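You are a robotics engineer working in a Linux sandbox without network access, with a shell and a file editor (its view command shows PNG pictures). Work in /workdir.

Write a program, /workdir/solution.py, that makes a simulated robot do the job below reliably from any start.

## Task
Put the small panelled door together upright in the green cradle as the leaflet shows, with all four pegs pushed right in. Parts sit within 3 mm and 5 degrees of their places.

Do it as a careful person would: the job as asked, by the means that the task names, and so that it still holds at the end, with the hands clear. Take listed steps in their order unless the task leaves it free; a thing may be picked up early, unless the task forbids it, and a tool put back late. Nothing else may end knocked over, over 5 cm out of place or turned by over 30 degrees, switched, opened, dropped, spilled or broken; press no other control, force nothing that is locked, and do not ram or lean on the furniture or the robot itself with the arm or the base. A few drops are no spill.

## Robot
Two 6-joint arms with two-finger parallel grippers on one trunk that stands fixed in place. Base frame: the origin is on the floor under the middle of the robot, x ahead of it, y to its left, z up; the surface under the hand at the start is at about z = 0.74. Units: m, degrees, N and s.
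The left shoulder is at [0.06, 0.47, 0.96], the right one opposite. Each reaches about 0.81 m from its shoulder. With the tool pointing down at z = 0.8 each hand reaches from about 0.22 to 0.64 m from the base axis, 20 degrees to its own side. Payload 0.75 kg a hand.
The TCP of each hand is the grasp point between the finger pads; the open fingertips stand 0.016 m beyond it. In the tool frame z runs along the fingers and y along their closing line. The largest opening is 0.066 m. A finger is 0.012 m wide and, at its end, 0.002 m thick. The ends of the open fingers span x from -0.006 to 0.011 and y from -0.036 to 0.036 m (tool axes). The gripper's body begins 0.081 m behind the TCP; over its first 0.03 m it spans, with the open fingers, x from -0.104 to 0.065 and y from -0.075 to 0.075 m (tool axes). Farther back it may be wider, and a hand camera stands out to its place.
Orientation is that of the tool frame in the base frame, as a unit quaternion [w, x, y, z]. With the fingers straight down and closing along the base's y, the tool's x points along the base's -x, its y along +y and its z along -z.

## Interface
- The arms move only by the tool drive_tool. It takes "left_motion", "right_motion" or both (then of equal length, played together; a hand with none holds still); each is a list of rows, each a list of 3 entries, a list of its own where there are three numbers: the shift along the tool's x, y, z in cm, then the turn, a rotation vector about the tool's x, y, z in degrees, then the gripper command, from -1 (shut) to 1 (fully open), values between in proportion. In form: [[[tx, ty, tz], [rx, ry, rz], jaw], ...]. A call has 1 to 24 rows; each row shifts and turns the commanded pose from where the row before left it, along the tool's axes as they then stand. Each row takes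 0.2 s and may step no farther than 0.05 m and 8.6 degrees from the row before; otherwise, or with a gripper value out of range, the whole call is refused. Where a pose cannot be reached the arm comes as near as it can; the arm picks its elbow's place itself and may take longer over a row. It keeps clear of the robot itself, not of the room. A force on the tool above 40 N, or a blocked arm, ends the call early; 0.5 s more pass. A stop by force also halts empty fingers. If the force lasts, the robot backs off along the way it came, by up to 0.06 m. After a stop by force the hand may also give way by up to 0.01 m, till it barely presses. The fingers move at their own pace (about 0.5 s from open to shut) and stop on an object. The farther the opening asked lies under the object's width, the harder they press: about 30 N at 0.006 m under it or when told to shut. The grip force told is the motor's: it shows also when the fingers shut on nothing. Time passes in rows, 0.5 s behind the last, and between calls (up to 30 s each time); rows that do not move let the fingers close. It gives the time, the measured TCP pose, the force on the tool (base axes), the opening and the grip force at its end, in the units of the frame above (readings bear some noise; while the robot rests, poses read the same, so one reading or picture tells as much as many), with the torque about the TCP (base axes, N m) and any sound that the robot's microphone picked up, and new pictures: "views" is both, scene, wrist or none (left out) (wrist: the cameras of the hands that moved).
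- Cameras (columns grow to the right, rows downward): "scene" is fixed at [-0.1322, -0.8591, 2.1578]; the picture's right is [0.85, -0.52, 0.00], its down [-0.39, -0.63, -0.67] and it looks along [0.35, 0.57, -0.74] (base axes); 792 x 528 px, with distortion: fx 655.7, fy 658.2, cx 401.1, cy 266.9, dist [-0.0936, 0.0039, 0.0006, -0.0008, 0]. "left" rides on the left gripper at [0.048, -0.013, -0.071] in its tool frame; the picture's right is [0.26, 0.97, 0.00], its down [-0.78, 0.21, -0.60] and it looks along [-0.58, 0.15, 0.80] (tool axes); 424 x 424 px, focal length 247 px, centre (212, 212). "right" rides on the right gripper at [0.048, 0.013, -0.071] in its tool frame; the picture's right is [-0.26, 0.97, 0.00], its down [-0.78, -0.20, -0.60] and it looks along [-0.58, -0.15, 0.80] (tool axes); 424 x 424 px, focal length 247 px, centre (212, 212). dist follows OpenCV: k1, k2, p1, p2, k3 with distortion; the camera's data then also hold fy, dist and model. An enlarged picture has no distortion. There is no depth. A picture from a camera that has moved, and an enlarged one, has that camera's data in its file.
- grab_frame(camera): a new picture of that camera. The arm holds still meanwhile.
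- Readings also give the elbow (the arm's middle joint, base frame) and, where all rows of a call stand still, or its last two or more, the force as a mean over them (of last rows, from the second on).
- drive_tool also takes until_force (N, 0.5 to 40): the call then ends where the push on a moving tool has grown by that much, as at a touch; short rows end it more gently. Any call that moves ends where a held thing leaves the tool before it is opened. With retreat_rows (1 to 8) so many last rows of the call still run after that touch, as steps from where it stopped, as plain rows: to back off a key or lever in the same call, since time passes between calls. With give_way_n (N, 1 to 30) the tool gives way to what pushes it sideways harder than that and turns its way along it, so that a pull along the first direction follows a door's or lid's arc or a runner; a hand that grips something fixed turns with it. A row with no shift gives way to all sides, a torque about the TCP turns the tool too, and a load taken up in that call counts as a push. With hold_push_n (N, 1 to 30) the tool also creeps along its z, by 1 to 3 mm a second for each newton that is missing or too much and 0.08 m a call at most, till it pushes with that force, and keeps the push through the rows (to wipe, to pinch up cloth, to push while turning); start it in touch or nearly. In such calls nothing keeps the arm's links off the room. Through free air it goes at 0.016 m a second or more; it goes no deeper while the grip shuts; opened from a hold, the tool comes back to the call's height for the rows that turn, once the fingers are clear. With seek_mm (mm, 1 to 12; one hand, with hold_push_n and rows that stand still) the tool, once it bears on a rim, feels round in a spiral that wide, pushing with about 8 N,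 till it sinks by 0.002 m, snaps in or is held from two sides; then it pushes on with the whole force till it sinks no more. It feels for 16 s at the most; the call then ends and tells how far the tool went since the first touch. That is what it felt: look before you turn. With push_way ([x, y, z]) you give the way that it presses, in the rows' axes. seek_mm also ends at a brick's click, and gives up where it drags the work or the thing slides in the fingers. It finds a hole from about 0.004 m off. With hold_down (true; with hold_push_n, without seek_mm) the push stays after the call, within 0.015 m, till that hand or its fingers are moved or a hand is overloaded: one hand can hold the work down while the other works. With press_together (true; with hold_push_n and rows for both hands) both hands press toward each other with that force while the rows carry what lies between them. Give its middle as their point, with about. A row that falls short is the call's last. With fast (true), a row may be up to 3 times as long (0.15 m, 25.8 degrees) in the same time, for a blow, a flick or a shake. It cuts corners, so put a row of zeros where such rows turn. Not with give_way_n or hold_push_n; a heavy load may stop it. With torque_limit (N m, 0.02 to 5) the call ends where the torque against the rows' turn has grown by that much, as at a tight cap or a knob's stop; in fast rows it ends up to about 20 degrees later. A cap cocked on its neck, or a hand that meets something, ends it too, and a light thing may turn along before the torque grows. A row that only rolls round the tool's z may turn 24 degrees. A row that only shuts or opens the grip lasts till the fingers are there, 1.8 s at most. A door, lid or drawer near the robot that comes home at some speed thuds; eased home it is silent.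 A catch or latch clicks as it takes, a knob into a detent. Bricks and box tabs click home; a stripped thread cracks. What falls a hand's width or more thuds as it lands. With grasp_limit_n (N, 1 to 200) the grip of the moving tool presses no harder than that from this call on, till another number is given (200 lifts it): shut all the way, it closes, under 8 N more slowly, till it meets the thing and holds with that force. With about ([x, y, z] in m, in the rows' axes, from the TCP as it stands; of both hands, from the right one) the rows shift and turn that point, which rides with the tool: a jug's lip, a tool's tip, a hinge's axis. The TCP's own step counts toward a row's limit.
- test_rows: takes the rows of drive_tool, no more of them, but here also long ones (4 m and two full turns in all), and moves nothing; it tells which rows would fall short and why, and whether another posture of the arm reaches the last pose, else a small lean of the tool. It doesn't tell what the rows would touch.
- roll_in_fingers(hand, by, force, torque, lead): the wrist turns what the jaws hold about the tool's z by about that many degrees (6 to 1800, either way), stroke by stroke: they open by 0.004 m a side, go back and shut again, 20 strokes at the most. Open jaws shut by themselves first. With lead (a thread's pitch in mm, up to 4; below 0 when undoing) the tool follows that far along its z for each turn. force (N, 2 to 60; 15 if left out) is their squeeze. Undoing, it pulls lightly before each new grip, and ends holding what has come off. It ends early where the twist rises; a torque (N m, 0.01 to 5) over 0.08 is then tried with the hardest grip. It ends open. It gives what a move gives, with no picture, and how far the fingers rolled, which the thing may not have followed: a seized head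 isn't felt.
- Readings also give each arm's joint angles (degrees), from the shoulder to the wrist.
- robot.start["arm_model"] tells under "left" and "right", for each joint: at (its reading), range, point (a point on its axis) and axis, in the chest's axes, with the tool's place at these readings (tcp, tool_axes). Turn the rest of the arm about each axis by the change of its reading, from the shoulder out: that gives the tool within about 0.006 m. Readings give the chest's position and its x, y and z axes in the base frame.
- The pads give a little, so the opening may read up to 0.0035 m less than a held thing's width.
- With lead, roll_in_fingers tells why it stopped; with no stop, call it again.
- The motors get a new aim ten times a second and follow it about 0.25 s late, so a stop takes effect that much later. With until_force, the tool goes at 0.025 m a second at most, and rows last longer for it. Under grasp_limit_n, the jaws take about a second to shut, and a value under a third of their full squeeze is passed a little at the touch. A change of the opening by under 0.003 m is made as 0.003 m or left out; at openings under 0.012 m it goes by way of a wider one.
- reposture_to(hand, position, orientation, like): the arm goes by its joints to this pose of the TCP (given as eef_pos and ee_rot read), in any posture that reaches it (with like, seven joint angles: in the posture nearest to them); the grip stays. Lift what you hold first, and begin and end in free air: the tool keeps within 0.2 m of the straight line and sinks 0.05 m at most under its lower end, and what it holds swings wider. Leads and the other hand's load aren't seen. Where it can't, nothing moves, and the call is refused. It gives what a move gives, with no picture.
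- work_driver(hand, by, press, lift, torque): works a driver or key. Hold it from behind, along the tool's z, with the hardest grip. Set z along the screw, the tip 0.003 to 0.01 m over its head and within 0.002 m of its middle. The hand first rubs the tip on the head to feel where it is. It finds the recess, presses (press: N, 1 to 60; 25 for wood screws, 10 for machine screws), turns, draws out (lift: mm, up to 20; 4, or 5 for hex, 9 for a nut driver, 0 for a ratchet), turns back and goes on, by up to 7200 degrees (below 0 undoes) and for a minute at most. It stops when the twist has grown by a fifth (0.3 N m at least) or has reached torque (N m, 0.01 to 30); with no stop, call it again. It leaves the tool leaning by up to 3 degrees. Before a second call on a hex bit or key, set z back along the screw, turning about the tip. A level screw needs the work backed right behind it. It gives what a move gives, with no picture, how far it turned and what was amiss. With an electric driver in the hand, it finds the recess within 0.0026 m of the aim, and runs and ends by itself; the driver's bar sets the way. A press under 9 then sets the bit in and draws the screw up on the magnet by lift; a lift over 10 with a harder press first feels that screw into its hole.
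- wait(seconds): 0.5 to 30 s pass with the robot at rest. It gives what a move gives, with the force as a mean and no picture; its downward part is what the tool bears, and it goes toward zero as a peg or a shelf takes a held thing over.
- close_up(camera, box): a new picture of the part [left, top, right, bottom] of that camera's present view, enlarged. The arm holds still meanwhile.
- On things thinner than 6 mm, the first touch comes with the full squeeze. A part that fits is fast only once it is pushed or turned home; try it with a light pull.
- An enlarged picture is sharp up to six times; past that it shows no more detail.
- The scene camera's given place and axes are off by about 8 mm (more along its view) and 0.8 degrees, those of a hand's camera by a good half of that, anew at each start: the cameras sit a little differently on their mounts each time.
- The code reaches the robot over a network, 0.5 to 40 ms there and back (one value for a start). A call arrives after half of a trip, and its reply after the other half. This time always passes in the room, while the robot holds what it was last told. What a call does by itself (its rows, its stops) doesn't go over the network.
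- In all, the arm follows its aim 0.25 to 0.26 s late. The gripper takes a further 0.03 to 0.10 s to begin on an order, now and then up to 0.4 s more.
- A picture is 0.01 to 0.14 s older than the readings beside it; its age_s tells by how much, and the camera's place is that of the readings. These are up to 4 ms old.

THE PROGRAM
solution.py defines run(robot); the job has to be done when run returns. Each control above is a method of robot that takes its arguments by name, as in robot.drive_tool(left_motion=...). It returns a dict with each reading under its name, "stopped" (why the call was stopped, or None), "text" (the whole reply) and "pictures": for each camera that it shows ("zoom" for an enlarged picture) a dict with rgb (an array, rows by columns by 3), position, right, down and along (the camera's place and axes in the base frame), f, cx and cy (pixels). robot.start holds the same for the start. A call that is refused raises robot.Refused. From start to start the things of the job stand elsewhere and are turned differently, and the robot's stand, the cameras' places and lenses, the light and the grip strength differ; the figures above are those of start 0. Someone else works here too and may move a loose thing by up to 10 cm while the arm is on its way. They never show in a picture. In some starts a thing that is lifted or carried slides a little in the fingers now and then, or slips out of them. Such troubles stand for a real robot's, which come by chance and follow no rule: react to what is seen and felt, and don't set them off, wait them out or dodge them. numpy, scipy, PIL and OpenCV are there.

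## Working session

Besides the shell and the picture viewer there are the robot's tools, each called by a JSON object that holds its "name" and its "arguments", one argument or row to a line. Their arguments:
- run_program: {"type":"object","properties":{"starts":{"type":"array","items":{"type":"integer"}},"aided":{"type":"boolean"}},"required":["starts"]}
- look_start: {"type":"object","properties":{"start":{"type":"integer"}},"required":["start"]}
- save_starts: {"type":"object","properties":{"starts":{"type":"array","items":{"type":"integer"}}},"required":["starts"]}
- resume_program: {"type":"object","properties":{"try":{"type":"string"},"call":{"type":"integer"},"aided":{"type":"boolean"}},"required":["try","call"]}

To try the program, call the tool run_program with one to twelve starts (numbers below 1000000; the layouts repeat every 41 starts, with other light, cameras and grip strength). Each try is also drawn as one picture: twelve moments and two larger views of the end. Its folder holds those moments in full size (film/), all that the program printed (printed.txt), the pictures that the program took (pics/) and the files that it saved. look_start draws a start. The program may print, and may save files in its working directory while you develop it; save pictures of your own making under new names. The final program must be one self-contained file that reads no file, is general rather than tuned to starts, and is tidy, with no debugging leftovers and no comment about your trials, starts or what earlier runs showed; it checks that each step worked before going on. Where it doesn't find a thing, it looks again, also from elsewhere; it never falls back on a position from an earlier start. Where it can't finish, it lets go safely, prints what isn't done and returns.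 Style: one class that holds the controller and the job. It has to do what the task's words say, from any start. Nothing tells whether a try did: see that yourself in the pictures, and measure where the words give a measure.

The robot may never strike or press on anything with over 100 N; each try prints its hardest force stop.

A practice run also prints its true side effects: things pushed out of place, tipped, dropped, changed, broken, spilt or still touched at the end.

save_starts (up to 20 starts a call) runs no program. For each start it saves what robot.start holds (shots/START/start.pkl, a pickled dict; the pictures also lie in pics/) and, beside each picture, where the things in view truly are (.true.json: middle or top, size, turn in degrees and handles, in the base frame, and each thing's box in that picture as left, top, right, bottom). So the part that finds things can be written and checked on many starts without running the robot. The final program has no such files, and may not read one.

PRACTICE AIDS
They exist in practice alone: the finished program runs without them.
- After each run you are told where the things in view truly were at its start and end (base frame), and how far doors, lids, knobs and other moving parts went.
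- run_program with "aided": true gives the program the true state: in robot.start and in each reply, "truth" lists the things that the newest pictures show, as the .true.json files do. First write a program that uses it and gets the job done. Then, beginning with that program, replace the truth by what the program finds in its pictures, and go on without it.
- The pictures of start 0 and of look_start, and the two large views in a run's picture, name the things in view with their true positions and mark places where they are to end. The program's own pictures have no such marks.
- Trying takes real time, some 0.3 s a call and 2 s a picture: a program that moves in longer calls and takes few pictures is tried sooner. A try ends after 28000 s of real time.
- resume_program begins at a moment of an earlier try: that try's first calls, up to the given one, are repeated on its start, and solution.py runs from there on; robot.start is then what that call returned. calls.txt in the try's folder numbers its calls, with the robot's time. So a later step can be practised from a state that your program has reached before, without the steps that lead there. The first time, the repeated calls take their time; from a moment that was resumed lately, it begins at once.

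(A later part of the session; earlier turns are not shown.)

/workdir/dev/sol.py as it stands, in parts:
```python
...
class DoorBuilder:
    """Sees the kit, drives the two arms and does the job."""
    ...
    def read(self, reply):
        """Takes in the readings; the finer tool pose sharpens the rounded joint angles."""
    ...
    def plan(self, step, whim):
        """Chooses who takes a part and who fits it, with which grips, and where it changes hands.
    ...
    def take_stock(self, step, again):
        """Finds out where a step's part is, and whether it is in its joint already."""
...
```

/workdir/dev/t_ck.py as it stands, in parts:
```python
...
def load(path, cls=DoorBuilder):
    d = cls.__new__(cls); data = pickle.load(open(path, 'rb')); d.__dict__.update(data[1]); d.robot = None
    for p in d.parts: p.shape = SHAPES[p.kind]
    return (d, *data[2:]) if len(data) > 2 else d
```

```bash
cd /workdir/dev; cat src/i_job.py; cat tail.py x7.py x5.py
```

```text
    # ------------------------------------------------------------ the joints of the door

    def fit_bottom_rail(self, arm, step, lift):
        """Sets the rail aslant into the right end of the pocket, as the cradle's back leaves the fingers no room.

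        Let go, its other end swings down.
        """
        side, shoulder = self.other(arm).side, np.array([0, -88.6, 0])

        def slanted(y, z):
            return lambda: step.seat() @ shift(0.2, y, z) @ step.way[-1]

        self.approach(arm, step, [(0, 115 * side, 50), (0, -115 * side, 50)], 60, 35)
        if step.engaged:
            self.enter(arm, step.at(0.5, 0, 9), six((0.8, 1.2, 0), (0, 0, 0.3)))
            self.lower(arm, step, lift, 7.5 - lift)
        else:
            self.enter(arm, slanted(3, 5.2), six((1, 0, 0), 0), shoulder)
            self.aim_to_drop(arm, slanted(-0.2, lift + 0.5), six((1, 0.5, 1), (0.3, 0.7, 0.25)), shoulder, True)

    def fit_stile(self, arm, step, lift):
        """Slips the slot over the rail's tenon, past the rail's shoulder and the cradle's back, into the pocket."""
        side, reach = step.side, six((1.2, 0.3, 0), 0)
        self.approach(arm, step, [(0, HOLE_Y * side, 80)], 65, 20)
        self.enter(arm, step.at(-0.1 * side, 1.8, 44), reach)
        self.enter(arm, step.at(-0.6 * side, 1.8, 39), reach, guided=True)
        self.enter(arm, step.at(0.5 * side, -0.7, 9), six((1.2, 1.2, 0), 0), guided=True)
        self.lower(arm, step, lift, 3)

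    def fit_peg(self, arm, step, lift):
        reach, way = six((0, 1, 1), 0), (1, 0, 0)
        self.approach(arm, step, [apply(step.seat(), (0, 0, 26))], 65, 30)
        self.enter(arm, step.at(0, 0, 17.5), reach, way=way)
        self.enter(arm, step.at(0, 0, 11.5), reach, way=way, guided=True)
        self.lower(arm, step, lift, 0.9, (2, 3, 4.5))

    def fit_muntin(self, arm, step, lift):
        self.approach(arm, step, [(0, 0, 84)], 55, 25)
        self.enter(arm, step.at(0, 0, 8.4), six((1.2, 0, 0), 0))
        self.lower(arm, step, lift + 1, 2)
        self.aim_to_drop(arm, step.at(0, 0, lift + 1), six((2, 0.35, 1), (0.4, 1, 1)), touching=True)

    def fit_dark_panel(self, arm, step, lift):
        """Stands the panel in the rail's groove, leans it to leave room for a finger and slides its toe home.

        Let go, it rights itself into the stile's groove.
        """
        out, stile = np.array([0, step.side, 0]), step.mates[0]
        heel, toe = -22.35 * out, 22.35 * out
        self.approach(arm, step, [(0, 70 * step.side, 84)], 55, 25)
        if step.engaged:
            self.enter(arm, step.at(0, -8.5 * step.side, 1), six((1.2, 0, 0), 0), toe + [0, 0, 140], out)
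            self.steer(arm, step.seat() @ shift(z=lift), six((2, 0.6, 1), 0.6), pace=1.5)
            return
        self.enter(arm, step.at(0, -20 * step.side, 8.5), six((1.2, 0, 0), (0, 0, 0.8)))
        self.steer(arm, step.seat() @ step.way[2], six(1.5, 1), heel, 2)
        bias = np.sign(apply(inv(step.seat()) @ stile.pose, (0, -18, 40))[X])
        for aside in (bias / 2, -bias / 2, bias, -bias):
            entry = step.seat() @ shift(1.5 * aside) @ step.way[3]
            self.steer(arm, shift(*-7 * out) @ entry, six((1.2, 1.5, 1.2), 1), toe, 2, 2)
            self.note(f'lean {aside}', arm, entry, toe)
            self.glide(arm, entry @ inv(arm.grip), 1, apply(arm.grip, toe), True)
            self.note('slid', arm, entry, toe)
            self.inspect(arm)
            if apply(inv(stile.pose) @ arm.part.pose, toe)[Y] > -16.5:
                self.steer(arm, step.seat() @ step.way[-1], six((2, 0.5, 1), (0.6, 0.5, 1)), heel, 1.5)
                self.note('final', arm, step.seat() @ step.way[-1], heel)
                return
        raise Setback("the dark panel does not go into the stile's groove")

    def fit_light_panel(self, arm, step, lift):
        """Threads the panel from above between its neighbours, into the muntin's groove and down to the rail's."""
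        muntin, foot, outward = step.mates[0], [(0, 40 * step.side, 88)], 0.6 * step.side

        def rim(height):
            aside = apply(muntin.pose, (0, 0, 137))[X] - step.seat()[X, 3]
            return shift(aside) @ step.seat() @ shift(z=height)

        if step.engaged:
            self.approach(arm, step, foot, 55, 25)
        else:
            self.approach(arm, step, [(0, 20 * step.side, 215)], 60, 30)
            self.enter(arm, lambda: rim(145.5), tries=6, care=(1, 0.4, 0))
            self.enter(arm, lambda: rim(137.5), tries=8, care=(0.35, 1, 0))
            self.steer(arm, step.seat() @ shift(0, outward, max(16, lift + 3)), six(1.5, 0.5))
            self.note('down', arm, step.seat() @ shift(z=max(16, lift + 3)), ORIGIN)
            self.watch(arm, foot, 55, 25, [arm.part.pose, step.seat() @ shift(z=lift)])
            ensure(self.inspect(arm), 'the light panel is not to be seen in the hand')
        if lift > 9:
            self.aim_to_drop(arm, step.at(0, outward, lift), six((0.35, 0.5, 1.5), (0.3, 0.5, 0.5)),
                             np.array([0, 22.35 * step.side, 0]))
        else:
            self.enter(arm, step.at(0, 0, 8.5), six((1.2, 0, 0), (0, 0, 1)))
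            self.lower(arm, step, lift, 7.5 - lift)
        self.spots = foot + [(0, 30 * step.side, 217)]

    def fit_top_rail(self, arm, step, lift):
        """Lowers the rail aslant, one tenon after the other, and then levels it over the panels."""
        side, end = self.other(arm).side, np.array([0, HOLE_Y, 0])

        def slanted(y, z):
            return lambda: step.seat() @ shift(0, y, 36 + z) @ turn(X, 3.5)

        self.approach(arm, step, [(0, 100 * side, 246), (0, -100 * side, 246)], 70, 25)
        if not step.engaged:
            self.enter(arm, slanted(3, 7.6), lead=-end, tries=8, care=(0.3, 1.5, 0))
            self.steer(arm, slanted(3, -1)(), six((1.5, 1, 1), 0.5), -end)
            self.steer(arm, slanted(-1.8, -2.5)(), six(1, 0.5), end)
            self.note('shifted', arm, slanted(-1.8, -2.5)(), end)
            self.inspect(arm)
            self.enter(arm, slanted(-1.8, -5.4), lead=end, tries=8, care=(0.3, 1, 0))
            self.steer(arm, step.seat() @ shift(z=11), six(1, 0.4), pace=2)
            self.note('level', arm, step.seat() @ shift(z=11), ORIGIN)
            self.inspect(arm)
        self.enter(arm, step.at(0, 0, 7), six((1.5, 0, 0), (0, 0, 0.5)))
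        self.lower(arm, step, lift)

    # ------------------------------------------------------------ the job

    def steps(self, panels):
        """The leaflet's steps in its order, given the panels from dark to light.

        A step's seat is a function, as it follows the parts that it rests on; its way is given from the seat.
        The part may be let go at the heights in releases, which cost the more the greater the reluctance.
        It should sit within snug of its seat along the door, to leave room for its neighbours.
        """
        cradle, rail, top, far_stile, near_stile, muntin = self.parts[1:7]
        stiles, pegs, names = {-1: far_stile, 1: near_stile}, iter(self.parts[:10:-1]), {-1: 'right', 1: 'left'}
        dark, light = (dict(zip((-1, 1), sorted(pair, key=lambda part: part.number))) for pair in (panels[:2], panels[2:]))

        def step(name, part, fit, seat, way, releases, side=0, mates=(), width=None, reluctance=0.5, snug=np.inf):
            return Bag(name=f'{names.get(side, "")} {name}'.strip(), part=part, fit=fit, seat=seat, way=way,
                       releases=releases, side=side, mates=mates, width=width, reluctance=reluctance, snug=snug,
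                       engaged=False, repairs=4, at=lambda x, y, z: lambda: seat() @ shift(x, y, z))

        def level(pose, height):
            return shift(pose[X, 3], pose[Y, 3], height) @ turn(Z, np.degrees(np.arctan2(-pose[X, Y], pose[Y, Y])))

        def on_rail(y, z):
            return level(rail.pose @ shift(y=y), z)

        def along(part, y, z):
            """Where a point of a part lies along the bottom rail."""
            return apply(inv(rail.pose) @ part.pose, (0, y, z))[Y]

        def between_stiles():
            return on_rail((along(stiles[1], 0, 40) + along(stiles[-1], 0, 40)) / 2, 71.6)

        def across_stiles():
            right, left = (apply(stiles[side].pose, (0, 0, 205)) for side in (-1, 1))
            heading = np.degrees(np.arctan2(right[X] - left[X], left[Y] - right[Y]))
            return shift(*(left + right)[:2] / 2, 210) @ turn(Z, heading)

        def stile(side):
            return step('stile', stiles[side], self.fit_stile, lambda: on_rail(HOLE_Y * side, 36) @ turn(Z, 90 - 90 * side),
                        [shift(-28 * side, 2, 58), shift(0, 2, 49), shift()], (0, 3), side)

        def peg(name, side, height):
            return step(name, next(pegs), self.fit_peg,
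                        lambda: stiles[side].pose @ turn(Z, 90 - 90 * side) @ shift(9, 0, height) @ turn(Y, -90),
                        [shift(z=36), shift(z=24), shift()], (0, 3, 6), side, [stiles[side]], reluctance=4)

        def dark_panel(side):
            leans = shift(y=-22.35 * side) @ turn(X, np.array([7, 10]) * side) @ shift(y=22.35 * side)
            way = [shift(-24, -20 * side, 24), shift(0, -20 * side, 14), shift(0, -20 * side, 0.4),
                   shift(0, -4 * side, 0.4) @ leans[0], shift(z=0.2) @ leans[1]]
            return step('dark panel', dark[side], self.fit_dark_panel,
                        lambda: on_rail(along(stiles[side], -31.6, 40), 71.5), way, (0,), side, [stiles[side]], 44.7,
                        snug=1.4)

        def light_panel(side):
            def seat():
                return on_rail((along(muntin, 6 * side, 140) + along(dark[side], -22.35 * side, 140)) / 2, 71.5)
            return step('light panel', light[side], self.fit_light_panel, seat,
                        [shift(-24, 0, 160), shift(z=152), shift(z=70), shift()], (5, 7, 12, 18, 23, 27, 31), side,
                        [muntin, dark[side]], 44.7)

        slant, tipped = turn(X, 3.5), shift(y=-125) @ turn(X, 6) @ shift(y=125)
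        return [step('bottom rail', rail, self.fit_bottom_rail, lambda: level(cradle.pose, 36),
                     [shift(-28, 3, 30) @ tipped, shift(-2, 3, 14) @ tipped, tipped], (0, 2, 4, 6), reluctance=3),
                stile(-1), stile(1), peg('lower peg', -1, 22), peg('lower peg', 1, 22),
                step('muntin', muntin, self.fit_muntin, between_stiles, [shift(-28, 0, 24), shift(z=14), shift()],
                     (0, 2), snug=1.2),
                dark_panel(-1), dark_panel(1), light_panel(-1), light_panel(1),
                step('top rail', top, self.fit_top_rail, across_stiles,
                     [shift(-28, 3, 58) @ slant, shift(0, 3, 49) @ slant, shift()], (0, 3), mates=list(stiles.values())),
                peg('upper peg', -1, 192), peg('upper peg', 1, 192)]

    def offset(self, step):
        """How a part's middle is shifted and turned from its place, in the axes of that place."""
        middle = shift(*step.part.shape.middle)
        return twist_of(inv(step.seat() @ middle) @ step.part.pose @ middle)

    def is_within(self, step, limits):
        part = step.part
        return not part.arm and not part.lost and abs(self.offset(step) / limits[part.kind]).max() < 1

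    def is_home(self, step, number):
        """Whether a part is in its place, and at the first tries also snugly so."""
        return self.is_within(step, HOME) and (number > 1 or abs(self.offset(step)[Y]) < step.snug)

    def take_stock(self, step, again):
        """Finds out where a step's part is, and whether it is in its joint already."""
        part = step.part
        for arm in self.arms:
            if not arm.part and not arm.jaw:
                self.let_go(arm)
        if not part.arm and (again or part.fitted or part.lost):
            part.rest = None
            if part.lost or not self.examine(part, mates=step.mates):
                self.find(part, step.seat())
        twins = (self.flips(part)[:, None] @ self.spins(part)).reshape(-1, 4, 4)
        self.relabel(part, twins[norm(twist_of(inv(step.seat()) @ part.pose @ twins)[:, 3:]).argmin()])
        part.fitted = step.engaged = self.is_within(step, ENGAGED)

    def attempt(self, step, number):
        """Tries once to bring a part home from wherever it is; the third try may pull it out of its joint again."""
        part, self.mates = step.part, step.mates
        self.take_stock(step, number)
        if self.is_home(step, number):
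            return
        plan = self.plan(step, min(number, 3))
        self.fetch(step, plan)
        arm = part.arm
        if plan.twin is None:
            self.put_down(arm)
            raise Setback(f'the {part.kind} lies badly for fitting')
        ensure(step.engaged or self.move(arm, self.joints(arm, step.seat() @ step.way[0] @ inv(arm.grip))),
               f'there is no way to carry the {part.kind}')
        try:
            step.fit(arm, step, plan.lift)
        except Setback:
            if arm.part and step.engaged and number < 2:
                self.let_go(arm)
            elif arm.part:
                self.withdraw(arm, step)
            raise
        self.let_go(arm)
        part.fitted = self.touched = True
        self.place_part(part, step.seat(), 2 * PLAY[part.kind])
        ensure(self.sees(self.other(arm), [part, *step.mates], self.spots) and self.is_home(step, number),
               f'the {part.kind} did not settle in its place')

    def do(self, step, attempts):
        """Tries a step several times and ends with empty hands; tells whether it is done."""
        for number in range(attempts):
            try:
                self.attempt(step, number)
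                step.part.rest = inv(self.parts[1].pose) @ step.seat()
                return True
            except Setback as trouble:
                print(f'{step.name}: {trouble}')
        self.empty_hands()
        return False

    def empty_hands(self):
        for arm, _ in itertools.product(self.arms, range(3)):
            with contextlib.suppress(Setback):
                if arm.part:
                    self.put_down(arm)
                elif not arm.jaw:
                    self.let_go(arm)

    def repair(self, steps):
        """Looks again at parts that seem to have left their places, and puts them back."""
        for step in steps:
            if step.repairs and not self.is_within(step, HOME):
                step.repairs -= 1
                self.do(step, 2)

    def assemble(self, steps):
        for number, step in enumerate(steps):
            for _ in range(3):
                self.repair(steps[:number])
                if self.do(step, 5):
                    break
            else:
                return
        for _ in range(3):
            for step in steps[::-1]:
                if step.part.kind == 'peg':
                    self.suspect(step.part)
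                    self.examine(step.part, mates=step.mates)
            if all(self.is_within(step, HOME) for step in steps):
                return
            self.repair(steps[::-1])

    def work(self):
        """Does the whole job, leaves the hands empty and clear, and says how it went."""
        try:
            self.clear_the_view()
            ensure(self.locate_kit(), 'the kit is nowhere to be seen')
            views = [view for arm in self.arms for view in self.survey(arm)]
            panels = [part for part in self.parts if part.kind == 'panel']
            steps = self.steps(sorted(panels, key=lambda part: self.shade(part, views)))
        except Setback as trouble:
            print(f'Nothing is done: {trouble}.')
            return
        self.assemble(steps)
        for arm in self.arms:
            with contextlib.suppress(Setback):
                self.park(arm)
        missing = [step.name for step in steps if not self.is_within(step, HOME)]
        print('Not in place: ' + ', '.join(missing) + '.' if missing else 'The door is together and pegged.')


def run(robot):
    DoorBuilder(robot).work()


# ================= development harness =================
import pickle, time, os, sys
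from PIL import Image
np.set_printoptions(precision=2, suppress=True, linewidth=220)
DEG = np.array([1, 1, 1, 57.296, 57.296, 57.296])


LOG = None
def log(*a):
    global LOG
    LOG = LOG or open('log.txt', 'w')
    print(*a, file=LOG, flush=True)


class Spy:
    def __init__(s, robot):
        s.robot = robot; s.start = robot.start; s.Refused = robot.Refused; s.n = 0; s.pics = 0; s.last = robot.start; s.truth = robot.start.get('truth'); s.log = []
    def __getattr__(s, name):
        f = getattr(s.robot, name)
        def call(**kw):
            try: r = f(**kw)
            except s.Refused as e:
                log('  !! REFUSED', s.n, name, e); raise
            s.n += 1
            if 't' in r: s.last = r
            if r.get('truth'): s.truth = r['truth']
            if r.get('stopped') or 'short' in r['text']: log('  !!', s.n, name, r.get('stopped'), [l for l in r['text'].split('\n') if not l.startswith(('left_', 'right_', 'chest', 't:'))])
            elif name in ('drive_tool', 'reposture_to', 'wait'):
                extra = [l for l in r['text'].split('\n') if l.strip() and not l.startswith(('left_', 'right_', 'chest', 't:')) and 'joints allow' not in l]
                if extra: log('  ..', s.n, name, extra)
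            return r
        return call


def overlay(d, view, scale=2):
    camera = view.camera
    im = cv2.resize(view.rgb, None, fx=scale, fy=scale, interpolation=cv2.INTER_CUBIC)
    poses = d.poses(); m = DoorBuilder.marks(d, view, camera, poses, None, 5)
    if len(m.owner):
        uv = (project(view, apply(inv(camera), m.places)) + .5) * scale - .5
        for u in uv: cv2.circle(im, tuple((u * 16).round().astype(int).tolist()), 12, (0, 255, 255), -1, cv2.LINE_AA, 4)
    if camera[:3, 1][2] > 0: im = im[::-1, ::-1]
    return im


def slim(views):
    return [Bag(**{**{k: x for k, x in v.__dict__.items() if k != 'image'}, 'maps': {}, 'rgb': cv2.imencode('.png', v.rgb, [cv2.IMWRITE_PNG_COMPRESSION, 1])[1]}) for v in views]


class Dev(DoorBuilder):
    verbose = 1
    keep = True
    last_fit = None
    def __init__(s, robot):
        super().__init__(Spy(robot)); s.t0 = time.time(); s.moves = []; s.nfit = 0; s.done = 0
    def say(s, *a): log(f'[{s.robot.n} t={s.robot.last.get("t", 0):.0f} r={time.time() - s.t0:.0f}]', *a)
    def state(s):
        st = {k: v for k, v in s.__dict__.items() if k not in ('robot', 't0', 'moves', 'last_fit', 'all_steps')}
        return st
    def dump(s, path, *extra):
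        held = [a.views for a in s.arms]
        for a in s.arms: a.views = []
        pickle.dump((s.robot.n, s.state(), *extra), open(path, 'wb'))
        for a, v in zip(s.arms, held): a.views = v
    def checkpoint(s, name):
        s.keep_time(); s.dump(f'ck_{name}.pk'); s.say('CHECKPOINT', name)
    def restore(s, path):
        s.robot.n, st = pickle.load(open(path, 'rb'))[:2]; s.__dict__.update(st)
        for p in s.parts: p.shape = SHAPES[p.kind]
        s.read(s.robot.start)
        return s.steps([s.parts[k] for k in s.order])
    def keep_time(s): s.read(s.robot.wait(seconds=0.5))
    def steps(s, panels):
        fresh = not hasattr(s, 'order')
        s.order = [p.number for p in panels]; s.all_steps = super().steps(panels)
        if fresh:
            s.say('panels', s.order)
            for arm in s.arms: s.say('model', arm.model * np.r_[DEG, np.ones(6), DEG])
            s.checkpoint('survey')
        return s.all_steps
    def route(s, arm, goal, margin, count):
        t = time.process_time(); r = super().route(arm, goal, margin, count)
        if time.process_time() - t > 5: s.say(f'slow route {time.process_time() - t:.1f}s', arm.name, margin, None if r is None else len(r))
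        return r
    def fit(s, views, camera, doubt):
        s.nfit += 1
        s.last_fit = r = super().fit(views, camera, doubt)
        return r
    def make_out(s, arm, views, focus):
        if s.keep: s.dump(f'fit{s.robot.n:04d}.pk', slim(views), arm.name, [p.number for p in focus], sys._getframe(3).f_code.co_name + '/' + sys._getframe(4).f_code.co_name + '/' + sys._getframe(5).f_code.co_name)
        return super().make_out(arm, views, focus)
    def adopt(s, views, r):
        s.last_fit = r; super().adopt(views, r)
    def slide_of(s, part, views):
        r = super().slide_of(part, views)
        if r: s.say('SLIDE', part.kind, r)
        return r
    def turn_round(s, part, views, margin):
        r = super().turn_round(part, views, margin)
        if r: s.say('TURNED ROUND', part.kind)
        return r
    def look(s, arm, spots=(), field=70, focus=()):
        f = focus[0] if focus else None; was = f and f.pose; t = time.process_time(); camera = s.tool(arm) @ s.lens(arm); s.nfit = 0
        ok = super().look(arm, spots, field, focus); r = s.last_fit
        if r.quality:
            mid = f and f.shape.middle
            if s.verbose: s.say('look', arm.name, ok, f'q={r.quality:.2f} n={s.nfit} dt={time.process_time() - t:.1f} cam', twist_of(inv(camera) @ r.poses[-1]) * DEG, 'weak', {f'{p.kind}{i}': round(float(p.support), 2) for i, p in enumerate(s.parts) if p.support is not None and p.support < 0.55},
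                                *(['\n        focus', f.support and round(f.support, 2), s.error(was, f.pose, mid) * DEG, 'sd', np.sqrt(np.diag(s.spread[f.slots, f.slots])) * DEG] if f else []))
        else: s.say('look blind')
        Image.fromarray(np.hstack([overlay(s, v) for v in arm.views])).save(f'L{s.robot.n:04d}.jpg', quality=88)
        return ok
    def note(s, tag, arm, pose, lead):
        s.say('   ', tag, s.error(pose, arm.part.pose, np.array(lead, float)) * DEG, 'F', np.array(s.robot.last[arm.name + '_force']), 'w', round(arm.opening, 1))
    def plan(s, step, whim):
        t = time.process_time(); p = super().plan(step, whim)
        s.say('plan', step.name, 'engaged' if step.engaged else '', f'cost {p.cost:.1f} lift {getattr(p, "lift", None)} dt={time.process_time() - t:.1f}', [(a.name, float(w), apply(g, FINGERTIP).round(), g[:3, 2]) for a, g, w in p.holds], twist_of(p.meeting) * DEG if hasattr(p, 'meeting') else None)
        return p
    def move(s, arm, *a, **k):
        ok = super().move(arm, *a, **k)
        if not ok: s.say('MOVE FAILED', arm.name, a, arm.q)
        return ok
    def take(s, arm, part, grip, width):
        super().take(arm, part, grip, width)
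        s.say('take', arm.name, part.kind, 'support', part.support, 'opening', arm.opening, twist_of(shift(*-FINGERTIP) @ arm.grip @ grip @ shift(*FINGERTIP)) * DEG)
    def find(s, part, seat):
        s.say('FIND', part.kind, s.truth(part)); super().find(part, seat); s.say('FOUND', s.truth(part), part.pose[:3, 3])
    def attempt(s, step, number):
        try: super().attempt(step, number)
        except Setback as e:
            s.say('SETBACK', step.name, number, e, '| offset', s.offset(step) * DEG); raise
    def do(s, step, attempts):
        if attempts == 2: s.say('REPAIR', step.name, s.offset(step) * DEG)
        ok = super().do(step, attempts); k = [x is step for x in s.all_steps].index(True)
        s.say('STEP', k, ok, 'offset', s.offset(step) * DEG, s.truth(step.part))
        if not ok or k >= s.done: s.checkpoint(f'{k}' if ok else f'fail{s.robot.n}')
        s.done = max(s.done, k + ok)
        if not ok and s.give_up: raise SystemExit
        return ok
    give_up = True
    def truth(s, part=None):
        """compares centres of parts with the truth, relative to the board"""
        T = s.robot.truth or []
        for t in T + (s.robot.start.get('truth') or []):
            if 'kit board' in t['name'] and not hasattr(s, 'origin'): s.origin = np.array(t['centre']) * 1000 + [50, 0, 0]; s.origin[2] = 759
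        out = []
        for p in ([part] if part else s.parts[1:]):
            c = apply(p.pose, p.shape.middle)
            cand = [t for t in T if p.kind in t['name'] and 'board' not in t['name']]
            if not cand or not hasattr(s, 'origin'): continue
            t = min(cand, key=lambda t: norm(np.array(t['centre']) * 1000 - s.origin - c)); tc = np.array(t['centre']) * 1000 - s.origin
            out.append(f"{p.kind} true {tc} yaw {t['yaw']} tilt {t['tilt']} est-true {c - tc} rot {(twist_of(p.pose) * DEG)[3:]}")
        return '\n      '.join(out)

def run(robot):
    d = Dev(robot)
    with contextlib.suppress(SystemExit):
        d.work()
    d.picture('scene')
    d.keep_time()

def run(robot):
    d = Dev(robot); steps = d.restore(CK)
    with contextlib.suppress(SystemExit):
        for k in range(FIRST, LAST + 1):
            d.repair(steps[:k])
            d.do(steps[k], 5)
    d.keep_time()
```

```bash
cd /workdir/dev; ls -la ../runs/028_start3 | grep -v -E "fit0|L0" ; tail -12 ../runs/028_start3/log.txt | cut -c1-260; echo; cat ../runs/028_start3/printed.txt | tail; tail -3 ../runs/028_start3/calls.txt | cut -c1-200; cat t_ck.py; cat t_rep.py; cat r2.py
```

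```text
total 24960
drwxr-xr-x  4 agent agent    4096 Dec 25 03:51 .
drwxr-xr-x 66 agent agent    4096 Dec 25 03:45 ..
-rw-r--r--  1 agent agent    3635 Jan  1  1970 calls.txt
-rw-r--r--  1 agent agent  137174 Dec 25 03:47 ck_0.pk
-rw-r--r--  1 agent agent  140737 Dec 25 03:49 ck_1.pk
-rw-r--r--  1 agent agent  143553 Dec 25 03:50 ck_2.pk
-rw-r--r--  1 agent agent  134061 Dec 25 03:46 ck_survey.pk
drwxr-xr-x  2 agent agent    4096 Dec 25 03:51 film
-rw-r--r--  1 agent agent 1243767 Jan  1  1970 film.png
-rw-r--r--  1 agent agent    7892 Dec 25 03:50 log.txt
drwxr-xr-x  2 agent agent    4096 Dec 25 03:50 pics
-rw-r--r--  1 agent agent       0 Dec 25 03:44 printed.txt
-rw-r--r--  1 agent agent  121117 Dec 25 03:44 solution.py
        focus 0.66 [-0.    0.05 -0.15 -0.11  0.03 -0.15] sd [0.22 0.4  0.17 0.23 0.13 0.14]
[155 t=371 r=334]     hover [-0.14 -0.14  2.63 -0.21 -0.01 -0.08] F [ 1.2 -1.8 -1.7] w 35.5
[156 t=374 r=336]     press [ 0.49  0.33 -3.54  0.06 -0.14  0.  ] F [-0.7  0.9  2. ] w 35.5
[157 t=376 r=338]     press [ 0.38  0.38 -3.14  0.   -0.24 -0.22] F [ 1.1 -0.1  1.4] w 35.5
[158 t=381 r=343]     press [ 0.23  0.71 -2.88  0.03  0.04 -0.1 ] F [-2.6  4.5  1.3] w 35.5
[160 t=384 r=347]     lowered [-0.06  0.64 -0.17 -0.1  -0.08 -0.01] F [ 1.2  0.6 -1. ] w 35.5
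[162 t=384 r=351] look right True q=0.82 n=2 dt=2.1 cam [-0.13 -0.28  0.22  0.    0.04 -0.01] weak {'peg14': 0.51} 
        focus 0.7 [-0.14 -0.41 -0.23 -0.09 -0.04 -0.02] sd [0.18 0.35 0.14 0.18 0.11 0.12]
[166 t=392 r=366] look right True q=0.84 n=1 dt=1.9 cam [-0.06 -0.03  0.02  0.01  0.05 -0.11] weak {'peg14': 0.35} 
        focus 0.74 [ 0.13  0.27 -0.04 -0.7   0.37  0.18] sd [0.2  0.38 0.1  0.25 0.16 0.2 ]
[166 t=392 r=367] STEP 2 True offset [ 0.15  0.8  -0.04 -0.7   0.37  0.19] stile true [ -1. 107. 141.] yaw -89.0 tilt 90 est-true [ 0.61  0.63 -0.09] rot [-0.7   0.37  0.36]
[167 t=395 r=368] CHECKPOINT 2

165 392.1 s grab_frame
166 392.2 s close_up
167 395.3 s wait
import sys
exec(open('/workdir/dev/sol.py').read()); exec(open('/workdir/dev/tail.py').read())
st = pickle.load(open('/workdir/shots/0/start.pkl', 'rb'))
def load(path, cls=DoorBuilder):
    d = cls.__new__(cls); data = pickle.load(open(path, 'rb')); d.__dict__.update(data[1]); d.robot = None
    for p in d.parts: p.shape = SHAPES[p.kind]
    return (d, *data[2:]) if len(data) > 2 else d
import sys, glob, copy
exec(open('/workdir/dev/t_ck.py').read())
def dump_of(path, cls=DoorBuilder):
    d, views, name, focus, ctx = load(path, cls)
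    for v in views:
        v.rgb = cv2.imdecode(v.rgb, 1); v.image = cv2.GaussianBlur(np.log(v.rgb.astype(np.float32) + 20), (0, 0), 0.7)
    arm = [a for a in d.arms if a.name == name][0]
    return d, arm, views, [d.parts[k] for k in focus], ctx
def show(d, views, path='/workdir/m.png', scale=2):
    Image.fromarray(np.hstack([overlay(d, v, scale) for v in views])).save(path)
def index():
    out = []
    for f in sorted(glob.glob('/workdir/runs/027_start*/fit*.pk')):
        n, s, views, name, focus, ctx = pickle.load(open(f, 'rb'))
        p = s['parts'][focus[0]] if focus else None
        out.append((f, name, ctx, p and p.kind, p and (p.arm.name if p.arm else 'fitted' if p.fitted else 'loose'), len(views)))
    return out
if __name__ == '__main__':
    ix = index(); pickle.dump(ix, open('/workdir/dev/ix.pk', 'wb'))
    import collections
    for k, c in sorted(collections.Counter((i[2], str(i[3]), 'held' if i[4] in ('left', 'right') else str(i[4])) for i in ix).items()): print(c, k)
exec(open('/workdir/dev/t_rep.py').read().split("if __name__")[0])
ims = []
for f in sys.argv[1:]:
    d, arm, views, focus, _ = dump_of('/workdir/runs/' + f); p = focus[0]; was = p.pose
    print(np.sqrt(np.diag(d.spread[p.slots, p.slots])) * DEG)
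    d.place_views(views, d.tool(arm) @ d.lens(arm))
    a = np.hstack([overlay(d, v, 1) for v in views])
    ok = d.make_out(arm, views, focus)
    ims.append(np.hstack([a, np.hstack([overlay(d, v, 1) for v in views])]))
    print([v.size for v in views], d.error(was, p.pose, p.shape.middle) * DEG)
Image.fromarray(np.vstack(ims)).save('/workdir/m.png')
```

```bash
cd /workdir/dev; cat src/*.py > sol.py; cat > t_s3.py <<'EOF'
exec(open('/workdir/dev/t_ck.py').read())
import resource
d = load('/workdir/runs/028_start3/ck_2.pk')
steps = DoorBuilder.steps(d, [d.parts[k] for k in d.order])
print('rss', resource.getrusage(resource.RUSAGE_SELF).ru_maxrss/1024)
t=time.time()
d.take_stock(steps[3], 0)
p = d.plan(steps[3], 0)
print(time.time()-t, p.cost, 'rss', resource.getrusage(resource.RUSAGE_SELF).ru_maxrss/1024)
EOF
python3 t_s3.py; dmesg 2>/dev/null | tail; free -m; ls -la --time-style=full-iso ../runs/028_start*/log.txt; ls -la --time-style=full-iso ../runs/027_start*/log.txt
```

```text
rss 115.59375
1.6087422370910645 10.546319764028123 rss 169.35546875
               total        used        free      shared  buff/cache   available
Mem:            3984         397        2802          13        1022        3587
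Swap:              0           0           0
-rw-r--r-- 1 agent agent 58268 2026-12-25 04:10:27.769384710 +0000 ../runs/028_start14/log.txt
-rw-r--r-- 1 agent agent 38088 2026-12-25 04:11:24.249384710 +0000 ../runs/028_start15/log.txt
-rw-r--r-- 1 agent agent 40417 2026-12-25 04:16:26.353384710 +0000 ../runs/028_start16/log.txt
-rw-r--r-- 1 agent agent 35301 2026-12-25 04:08:43.401384710 +0000 ../runs/028_start17/log.txt
-rw-r--r-- 1 agent agent 36013 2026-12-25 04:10:19.973384710 +0000 ../runs/028_start18/log.txt
-rw-r--r-- 1 agent agent 37167 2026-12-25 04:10:33.477384710 +0000 ../runs/028_start19/log.txt
-rw-r--r-- 1 agent agent  7892 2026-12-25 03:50:56.873384710 +0000 ../runs/028_start3/log.txt
-rw-r--r-- 1 agent agent 40271 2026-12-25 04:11:14.109384710 +0000 ../runs/028_start45/log.txt
-rw-r--r-- 1 agent agent 31851 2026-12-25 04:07:25.213384710 +0000 ../runs/028_start46/log.txt
-rw-r--r-- 1 agent agent 40656 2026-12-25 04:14:26.457384710 +0000 ../runs/028_start7/log.txt
-rw-r--r-- 1 agent agent 34417 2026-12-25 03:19:47.989384710 +0000 ../runs/027_start11/log.txt
-rw-r--r-- 1 agent agent  1484 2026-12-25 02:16:39.613384710 +0000 ../runs/027_start12/log.txt
-rw-r--r-- 1 agent agent 37643 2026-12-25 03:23:58.289384710 +0000 ../runs/027_start13/log.txt
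-rw-r--r-- 1 agent agent 31906 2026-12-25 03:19:27.421384710 +0000 ../runs/027_start14/log.txt
-rw-r--r-- 1 agent agent  1423 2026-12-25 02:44:12.409384710 +0000 ../runs/027_start15/log.txt
-rw-r--r-- 1 agent agent  1480 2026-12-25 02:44:12.289384710 +0000 ../runs/027_start16/log.txt
-rw-r--r-- 1 agent agent 36396 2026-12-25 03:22:24.465384710 +0000 ../runs/027_start17/log.txt
-rw-r--r-- 1 agent agent  1569 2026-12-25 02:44:39.289384710 +0000 ../runs/027_start18/log.txt
-rw-r--r-- 1 agent agent  6899 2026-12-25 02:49:46.829823728 +0000 ../runs/027_start3/log.txt
-rw-r--r-- 1 agent agent 38305 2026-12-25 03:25:09.222885808 +0000 ../runs/027_start4/log.txt
-rw-r--r-- 1 agent agent  2112 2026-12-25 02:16:43.329384710 +0000 ../runs/027_start6/log.txt
-rw-r--r-- 1 agent agent 36883 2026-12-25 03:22:44.593384710 +0000 ../runs/027_start7/log.txt
```

```bash
cd /workdir/runs; for s in 12 6 15 16 18 3; do echo "== 027 $s"; tail -3 027_start$s/log.txt | cut -c1-220; tail -5 027_start$s/printed.txt | cut -c1-200; tail -2 027_start$s/calls.txt; done; echo; tail -20 028_start3/log.txt | cut -c1-150 | head -8; ls 028_start3/pics | tail -3; ls 028_start3/film
```

```text
== 027 12
[31 t=100 r=177] look right True q=0.90 n=1 dt=2.0 cam [ 1.59  0.11 -0.16 -0.53  0.07  0.14] weak {}
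[33 t=106 r=190] look right True q=0.94 n=1 dt=1.9 cam [ 0.48 -0.14 -0.2   0.02 -0.13  0.03] weak {}
[36 t=117 r=204] look right True q=0.87 n=1 dt=1.4 cam [ 0.41 -0.08 -0.12 -0.04 -0.04 -0.01] weak {'muntin6': 0.52}
== 027 6
[43 t=136 r=204] plan bottom rail  cost 5.4 lift 21 dt=1.6 [('left', 20.0, array([ 0.,  0., 24.]), array([ 0.  , -0.5 , -0.87]))] None
[46 t=143 r=216] look left True q=0.94 n=1 dt=1.7 cam [-0.39 -0.03  0.13 -0.01 -0.05  0.03] weak {} 
        focus 0.99 [-0.01  0.   -0.    0.    0.01 -0.  ] sd [0.05 0.06 0.04 0.02 0.03 0.02]
== 027 15
[39 t=125 r=1810] look right True q=0.94 n=1 dt=1.5 cam [-0.17 -0.32 -0.22  0.    0.05 -0.09] weak {}
[42 t=146 r=1824] look right True q=0.86 n=1 dt=1.1 cam [ 0.04 -0.01  0.12 -0.12 -0.13 -0.03] weak {}
[45 t=158 r=1831] look right True q=0.84 n=1 dt=0.3 cam [ 0.04  0.22  0.05 -0.05 -0.05 -0.01] weak {}
Nothing is done: a panel is not in view.
49 170.2 s grab_frame
50 172.1 s wait
== 027 16
[34 t=107 r=1790] look right True q=0.95 n=1 dt=1.3 cam [ 0.03 -0.31 -0.33 -0.06  0.11 -0.08] weak {}
[39 t=130 r=1809] look right True q=0.87 n=1 dt=1.6 cam [ 0.21  0.18 -0.28  0.07  0.03 -0.04] weak {}
[42 t=149 r=1823] look right True q=0.94 n=1 dt=0.3 cam [-0.35  0.46  0.2  -0.16  0.1  -0.17] weak {}
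Nothing is done: a panel is not in view.
46 161.7 s grab_frame
47 163.6 s wait
== 027 18
[37 t=126 r=1809] look right True q=0.93 n=1 dt=1.7 cam [ 0.35 -0.52 -0.05 -0.16 -0.03 -0.07] weak {}
[42 t=148 r=1832] look right True q=0.80 n=2 dt=2.5 cam [-0.05 -0.29  0.47 -0.45 -0.01 -0.2 ] weak {}
[46 t=170 r=1843] look right True q=0.82 n=1 dt=0.4 cam [ 0.4  -0.17 -0.59  0.1  -0.01  0.04] weak {'panel9': 0.45}
Nothing is done: a panel is not in view.
50 182.0 s grab_frame
51 183.6 s wait
== 027 3
[139 t=456 r=2224] SETBACK bottom rail 4 the bottom rail did not settle in its place | offset [-0.07 -2.98  4.42 -2.04  0.05  0.08]
[139 t=456 r=2224] STEP 0 False offset [-0.07 -2.98  4.42 -2.04  0.05  0.08] bottom rail true [ 1. -3. 63.] yaw -90.0 tilt 90 est-true [-0.08 -0.4  -0.58] rot [-2.04  0.05 -0.01]
[140 t=468 r=2227] CHECKPOINT fail139
bottom rail: the bottom rail did not settle in its place
bottom rail: no hand can get a grip on the bottom rail
bottom rail: no hand can get a grip on the bottom rail
bottom rail: no hand can get a grip on the bottom rail
bottom rail: the bottom rail did not settle in its place
141 467.9 s grab_frame
142 469.7 s wait

[132 t=317 r=291] CHECKPOINT 1
[132 t=317 r=291] plan left stile  cost 3.5 lift 0 dt=0.5 [('left', 35.8, array([ 3.,  0., 55.]), array([ 0.87,  0.  , -0.5 ]))] None
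[136 t=326 r=299] look left True q=0.88 n=1 dt=0.2 cam [-0.52 -0.17  0.47  0.02  0.06  0.05] weak {} 
        focus 0.96 [ 0.03  0.09 -0.01 -0.01 -0.    0.01] sd [0.1  0.1  0.07 0.05 0.06 0.11]
[143 t=342 r=306] take left stile support 0.957055214718055 opening 35.5 [-0.28 -0.    0.44  0.   -0.01 -0.  ]
[151 t=362 r=324] look right True q=0.90 n=1 dt=1.4 cam [ 0.16 -0.36 -0.05 -0.01  0.06 -0.04] weak {'peg14': 0.35} 
        focus 0.83 [ 0.58  0.39 -0.27  0.34 -0.11 -0.28] sd [0.22 0.51 0.2  0.31 0.15 0.16]
[154 t=368 r=332] look right True q=0.85 n=2 dt=1.8 cam [ 0.31 -0.28 -0.15 -0.02  0.   -0.08] weak {'peg14': 0.35} 
202_right.png
203_zoom.json
203_zoom.png
00_0s.png
01_18s.png
02_41s.png
03_70s.png
04_88s.png
05_119s.png
06_143s.png
07_183s.png
08_217s.png
09_274s.png
10_327s.png
11_395s.pngtail: cannot open '027_start12/calls.txt' for reading: No such file or directory
tail: cannot open '027_start6/calls.txt' for reading: No such file or directory
```

```bash
cd /workdir/dev; grep -n -E "^\[(22[0-9]|23[0-9]|24[0-9]|25[0-9]|26[0-9]) " -A0 ../runs/028_start14/log.txt | grep -v "stops so far" | cut -c1-230; python3 r2.py 028_start14/fit0236.pk
```

```text
93:[223 t=503 r=464] look right True q=0.84 n=1 dt=1.2 cam [ 0.2  -0.1  -0.06 -0.01 -0.08 -0.05] weak {} 
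--
95:[226 t=507 r=469] look right True q=0.82 n=1 dt=0.7 cam [ 0.05  0.01 -0.06  0.02 -0.01 -0.04] weak {} 
--
97:[229 t=513 r=473]     hover [-1.64  0.83 -0.    0.12 -0.03  0.01] F [ 0.1 -1.  -0.5] w 12.6
98:[230 t=515 r=474]     press [ 3.36  0.31 -0.14  0.04  0.01 -0.  ] F [-3.5  7.5  2. ] w 12.6
99:[231 t=517 r=476]     press [ 3.84 -0.25 -0.53  0.01  0.04  0.01] F [-3.9  8.3  2.5] w 12.6
100:[234 t=524 r=483]     lowered [ 0.75 -0.09 -0.42  0.13  0.04  0.23] F [-3.5  8.4  2.6] w 12.6
101:[236 t=524 r=485] SLIDE peg 26.25
102:[236 t=524 r=486] look right True q=0.85 n=2 dt=0.8 cam [ 0.02  0.06 -0.25 -0.   -0.05  0.01] weak {'peg14': 0.54} 
--
107:[239 t=537 r=505]     lowered [-24.62  -3.1   -1.87   0.82   1.39   0.32] F [ 0.4 -4.6  0.3] w 12.6
108:[241 t=537 r=509] look right True q=0.79 n=3 dt=2.8 cam [ 0.08 -0.34  0.83 -0.02  0.06  0.02] weak {} 
--
113:[244 t=553 r=529]     lowered [-26.68  -3.19  -2.89   0.8    2.05   0.17] F [-1.5 -0.3  1.2] w 12.6
114:[246 t=553 r=532] look right True q=0.76 n=2 dt=1.2 cam [ 0.27 -0.56  1.16  0.01  0.02 -0.04] weak {'peg14': 0.51} 
--
118:[248 t=559 r=539] SETBACK right lower peg 0 the peg sticks in its joint | offset [-2.43 -2.6  27.24 -0.01  2.03 -0.64]
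--
121:[252 t=567 r=547] look right True q=0.65 n=3 dt=1.8 cam [ 0.74  0.4   0.46  0.22 -0.19  0.11] weak {'panel7': 0.34, 'peg14': 0.25} 
--
127:[258 t=579 r=556] look left True q=0.79 n=3 dt=1.6 cam [ 0.31  0.   -1.27 -0.02 -0.12  0.12] weak {'peg14': 0.37} 
--
129:[258 t=579 r=556] FIND peg peg true [  -6. -109.   58.] yaw 94.0 tilt 92 est-true [-25.61  -1.48  -1.97] rot [  2.85 -87.34  -0.84]
--
132:[261 t=590 r=561] look left True q=0.90 n=1 dt=0.2 cam [-0.29  0.39 -0.22 -0.05 -0.05  0.  ] weak {}
--
134:[263 t=594 r=564] look left True q=0.89 n=1 dt=0.1 cam [-0.45  0.11 -0.2   0.06 -0.04  0.05] weak {}
--
138:[267 t=607 r=570] look right True q=0.85 n=1 dt=0.2 cam [-0.08 -0.36 -0.84  0.06  0.01  0.05] weak {}
--
140:[269 t=612 r=573] look right True q=0.80 n=1 dt=0.2 cam [ 0.43 -0.18  0.41  0.01  0.02  0.03] weak {}
[0.43 0.57 0.29 0.4  0.31 1.62]
[array([424, 424]), array([424, 424])] [-26.46  -0.09   0.28   0.01  -0.17  -0.26]
```

View /workdir/m.png

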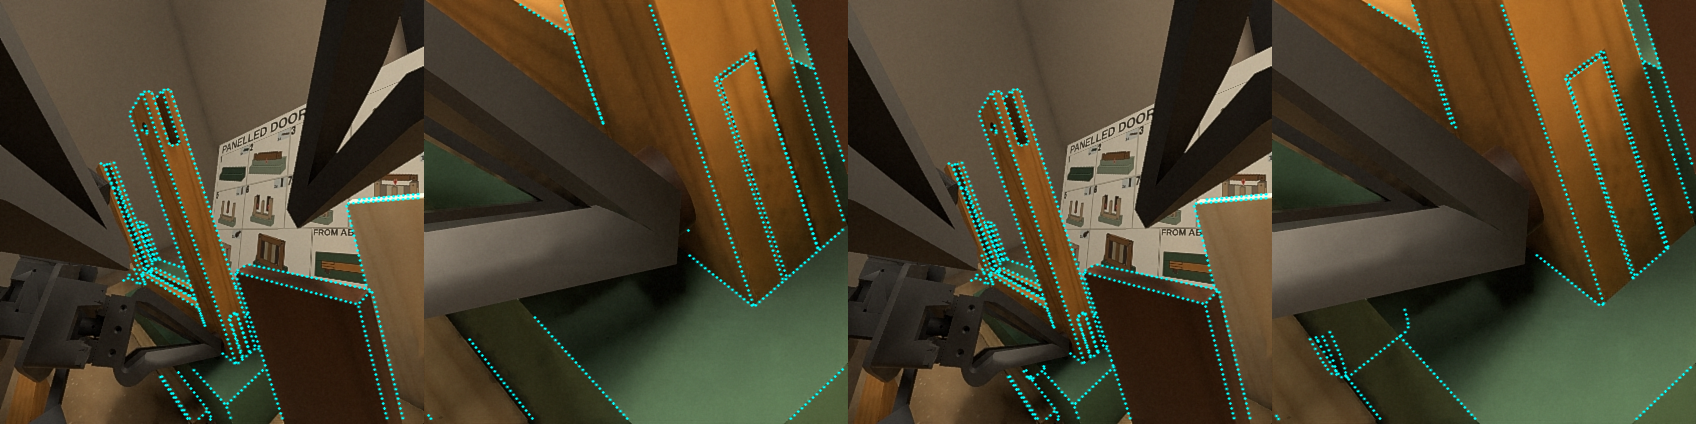

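```bash
cd /workdir/dev; grep -h -E -B4 "SETBACK.*stile" ../runs/028_start{14,16,45}/log.txt | grep -v "stops so far" | cut -c1-230; python3 r2.py 028_start14/fit0158.pk 028_start16/fit0141.pk 028_start45/fit0136.pk 028_start45/fit0198.pk
```

```text
[154 t=350 r=332] look left True q=0.83 n=2 dt=1.9 cam [ 0.06  0.05 -0.14  0.01 -0.02  0.05] weak {} 
        focus 0.66 [ 0.01 -0.3   0.04  0.19  0.08  0.01] sd [0.23 0.35 0.22 0.2  0.12 0.1 ]
[158 t=358 r=343] look left True q=0.93 n=2 dt=2.0 cam [ 0.36  0.3  -0.07  0.05 -0.08 -0.  ] weak {'panel8': 0.52} 
        focus 0.91 [ 1.49 -3.7  -1.29  1.6   0.87 -0.15] sd [0.28 0.5  0.3  0.29 0.17 0.16]
[158 t=358 r=343] SETBACK right stile 0 the stile did not settle in its place | offset [-1.53  3.88 -1.29 -1.6  -0.87 -0.16]
--
[137 t=327 r=287] look left True q=0.92 n=1 dt=1.0 cam [-0.19  0.08 -0.18 -0.01  0.02  0.06] weak {} 
        focus 0.87 [-0.01 -0.54 -0.01  0.1  -0.01 -0.  ] sd [0.2  0.34 0.27 0.3  0.18 0.13]
[141 t=333 r=297] look left True q=0.94 n=2 dt=2.3 cam [ 0.03  0.3  -0.24 -0.07 -0.04  0.1 ] weak {} 
        focus 0.91 [ 0.99 -1.98 -2.01  0.66  0.47 -0.31] sd [0.23 0.48 0.38 0.3  0.19 0.18]
[141 t=333 r=297] SETBACK right stile 0 the stile did not settle in its place | offset [-1.22  2.3  -2.01 -0.66 -0.47 -0.26]
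--
[132 t=317 r=289] look left True q=0.92 n=2 dt=1.8 cam [-0.06 -0.21 -0.22  0.01  0.06  0.05] weak {} 
        focus 0.9 [ 1.31 -2.18 -1.35  1.33  0.76 -0.43] sd [0.37 0.66 0.41 0.37 0.23 0.18]
[136 t=326 r=300] look left True q=0.92 n=2 dt=1.4 cam [ 0.25  0.08 -0.12  0.03 -0.    0.04] weak {} 
        focus 0.91 [ 1.52 -2.18 -1.18  1.3   0.77 -0.08] sd [0.24 0.47 0.3  0.24 0.17 0.16]
[136 t=326 r=300] SETBACK right stile 0 the stile did not settle in its place | offset [-1.54  2.27 -1.18 -1.3  -0.76 -0.08]
--
[194 t=446 r=420] look right True q=0.82 n=2 dt=2.1 cam [-0.28 -0.14  0.19 -0.04  0.12 -0.11] weak {'peg13': 0.52, 'peg14': 0.27} 
        focus 0.72 [-0.   -0.16 -0.44 -0.03  0.03 -0.01] sd [0.15 0.28 0.14 0.19 0.11 0.1 ]
[198 t=453 r=428] look right True q=0.88 n=2 dt=2.0 cam [-0.49 -0.31 -0.03 -0.06  0.13 -0.07] weak {'peg13': 0.37, 'peg14': 0.36} 
        focus 0.88 [ 1.04  2.33 -0.89 -1.33  0.72  0.11] sd [0.3  0.62 0.26 0.46 0.25 0.17]
[198 t=453 r=428] SETBACK left stile 0 the stile did not settle in its place | offset [ 1.09  2.24 -0.89 -1.33  0.72  0.12]
[1.26 1.18 0.11 0.56 0.64 0.91]
[array([424, 424]), array([424, 424])] [ 1.49 -3.7  -1.29  1.6   0.87 -0.15]
[1.26 1.18 0.11 0.56 0.64 0.91]
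[array([424, 424]), array([424, 424])] [ 0.99 -1.98 -2.01  0.66  0.47 -0.31]
[1.26 1.18 0.11 0.56 0.64 0.91]
[array([424, 424]), array([424, 424])] [ 1.52 -2.18 -1.18  1.3   0.77 -0.08]
[1.26 1.18 0.11 0.56 0.64 0.91]
[array([424, 424]), array([424, 424])] [ 1.04  2.33 -0.89 -1.33  0.72  0.11]
```

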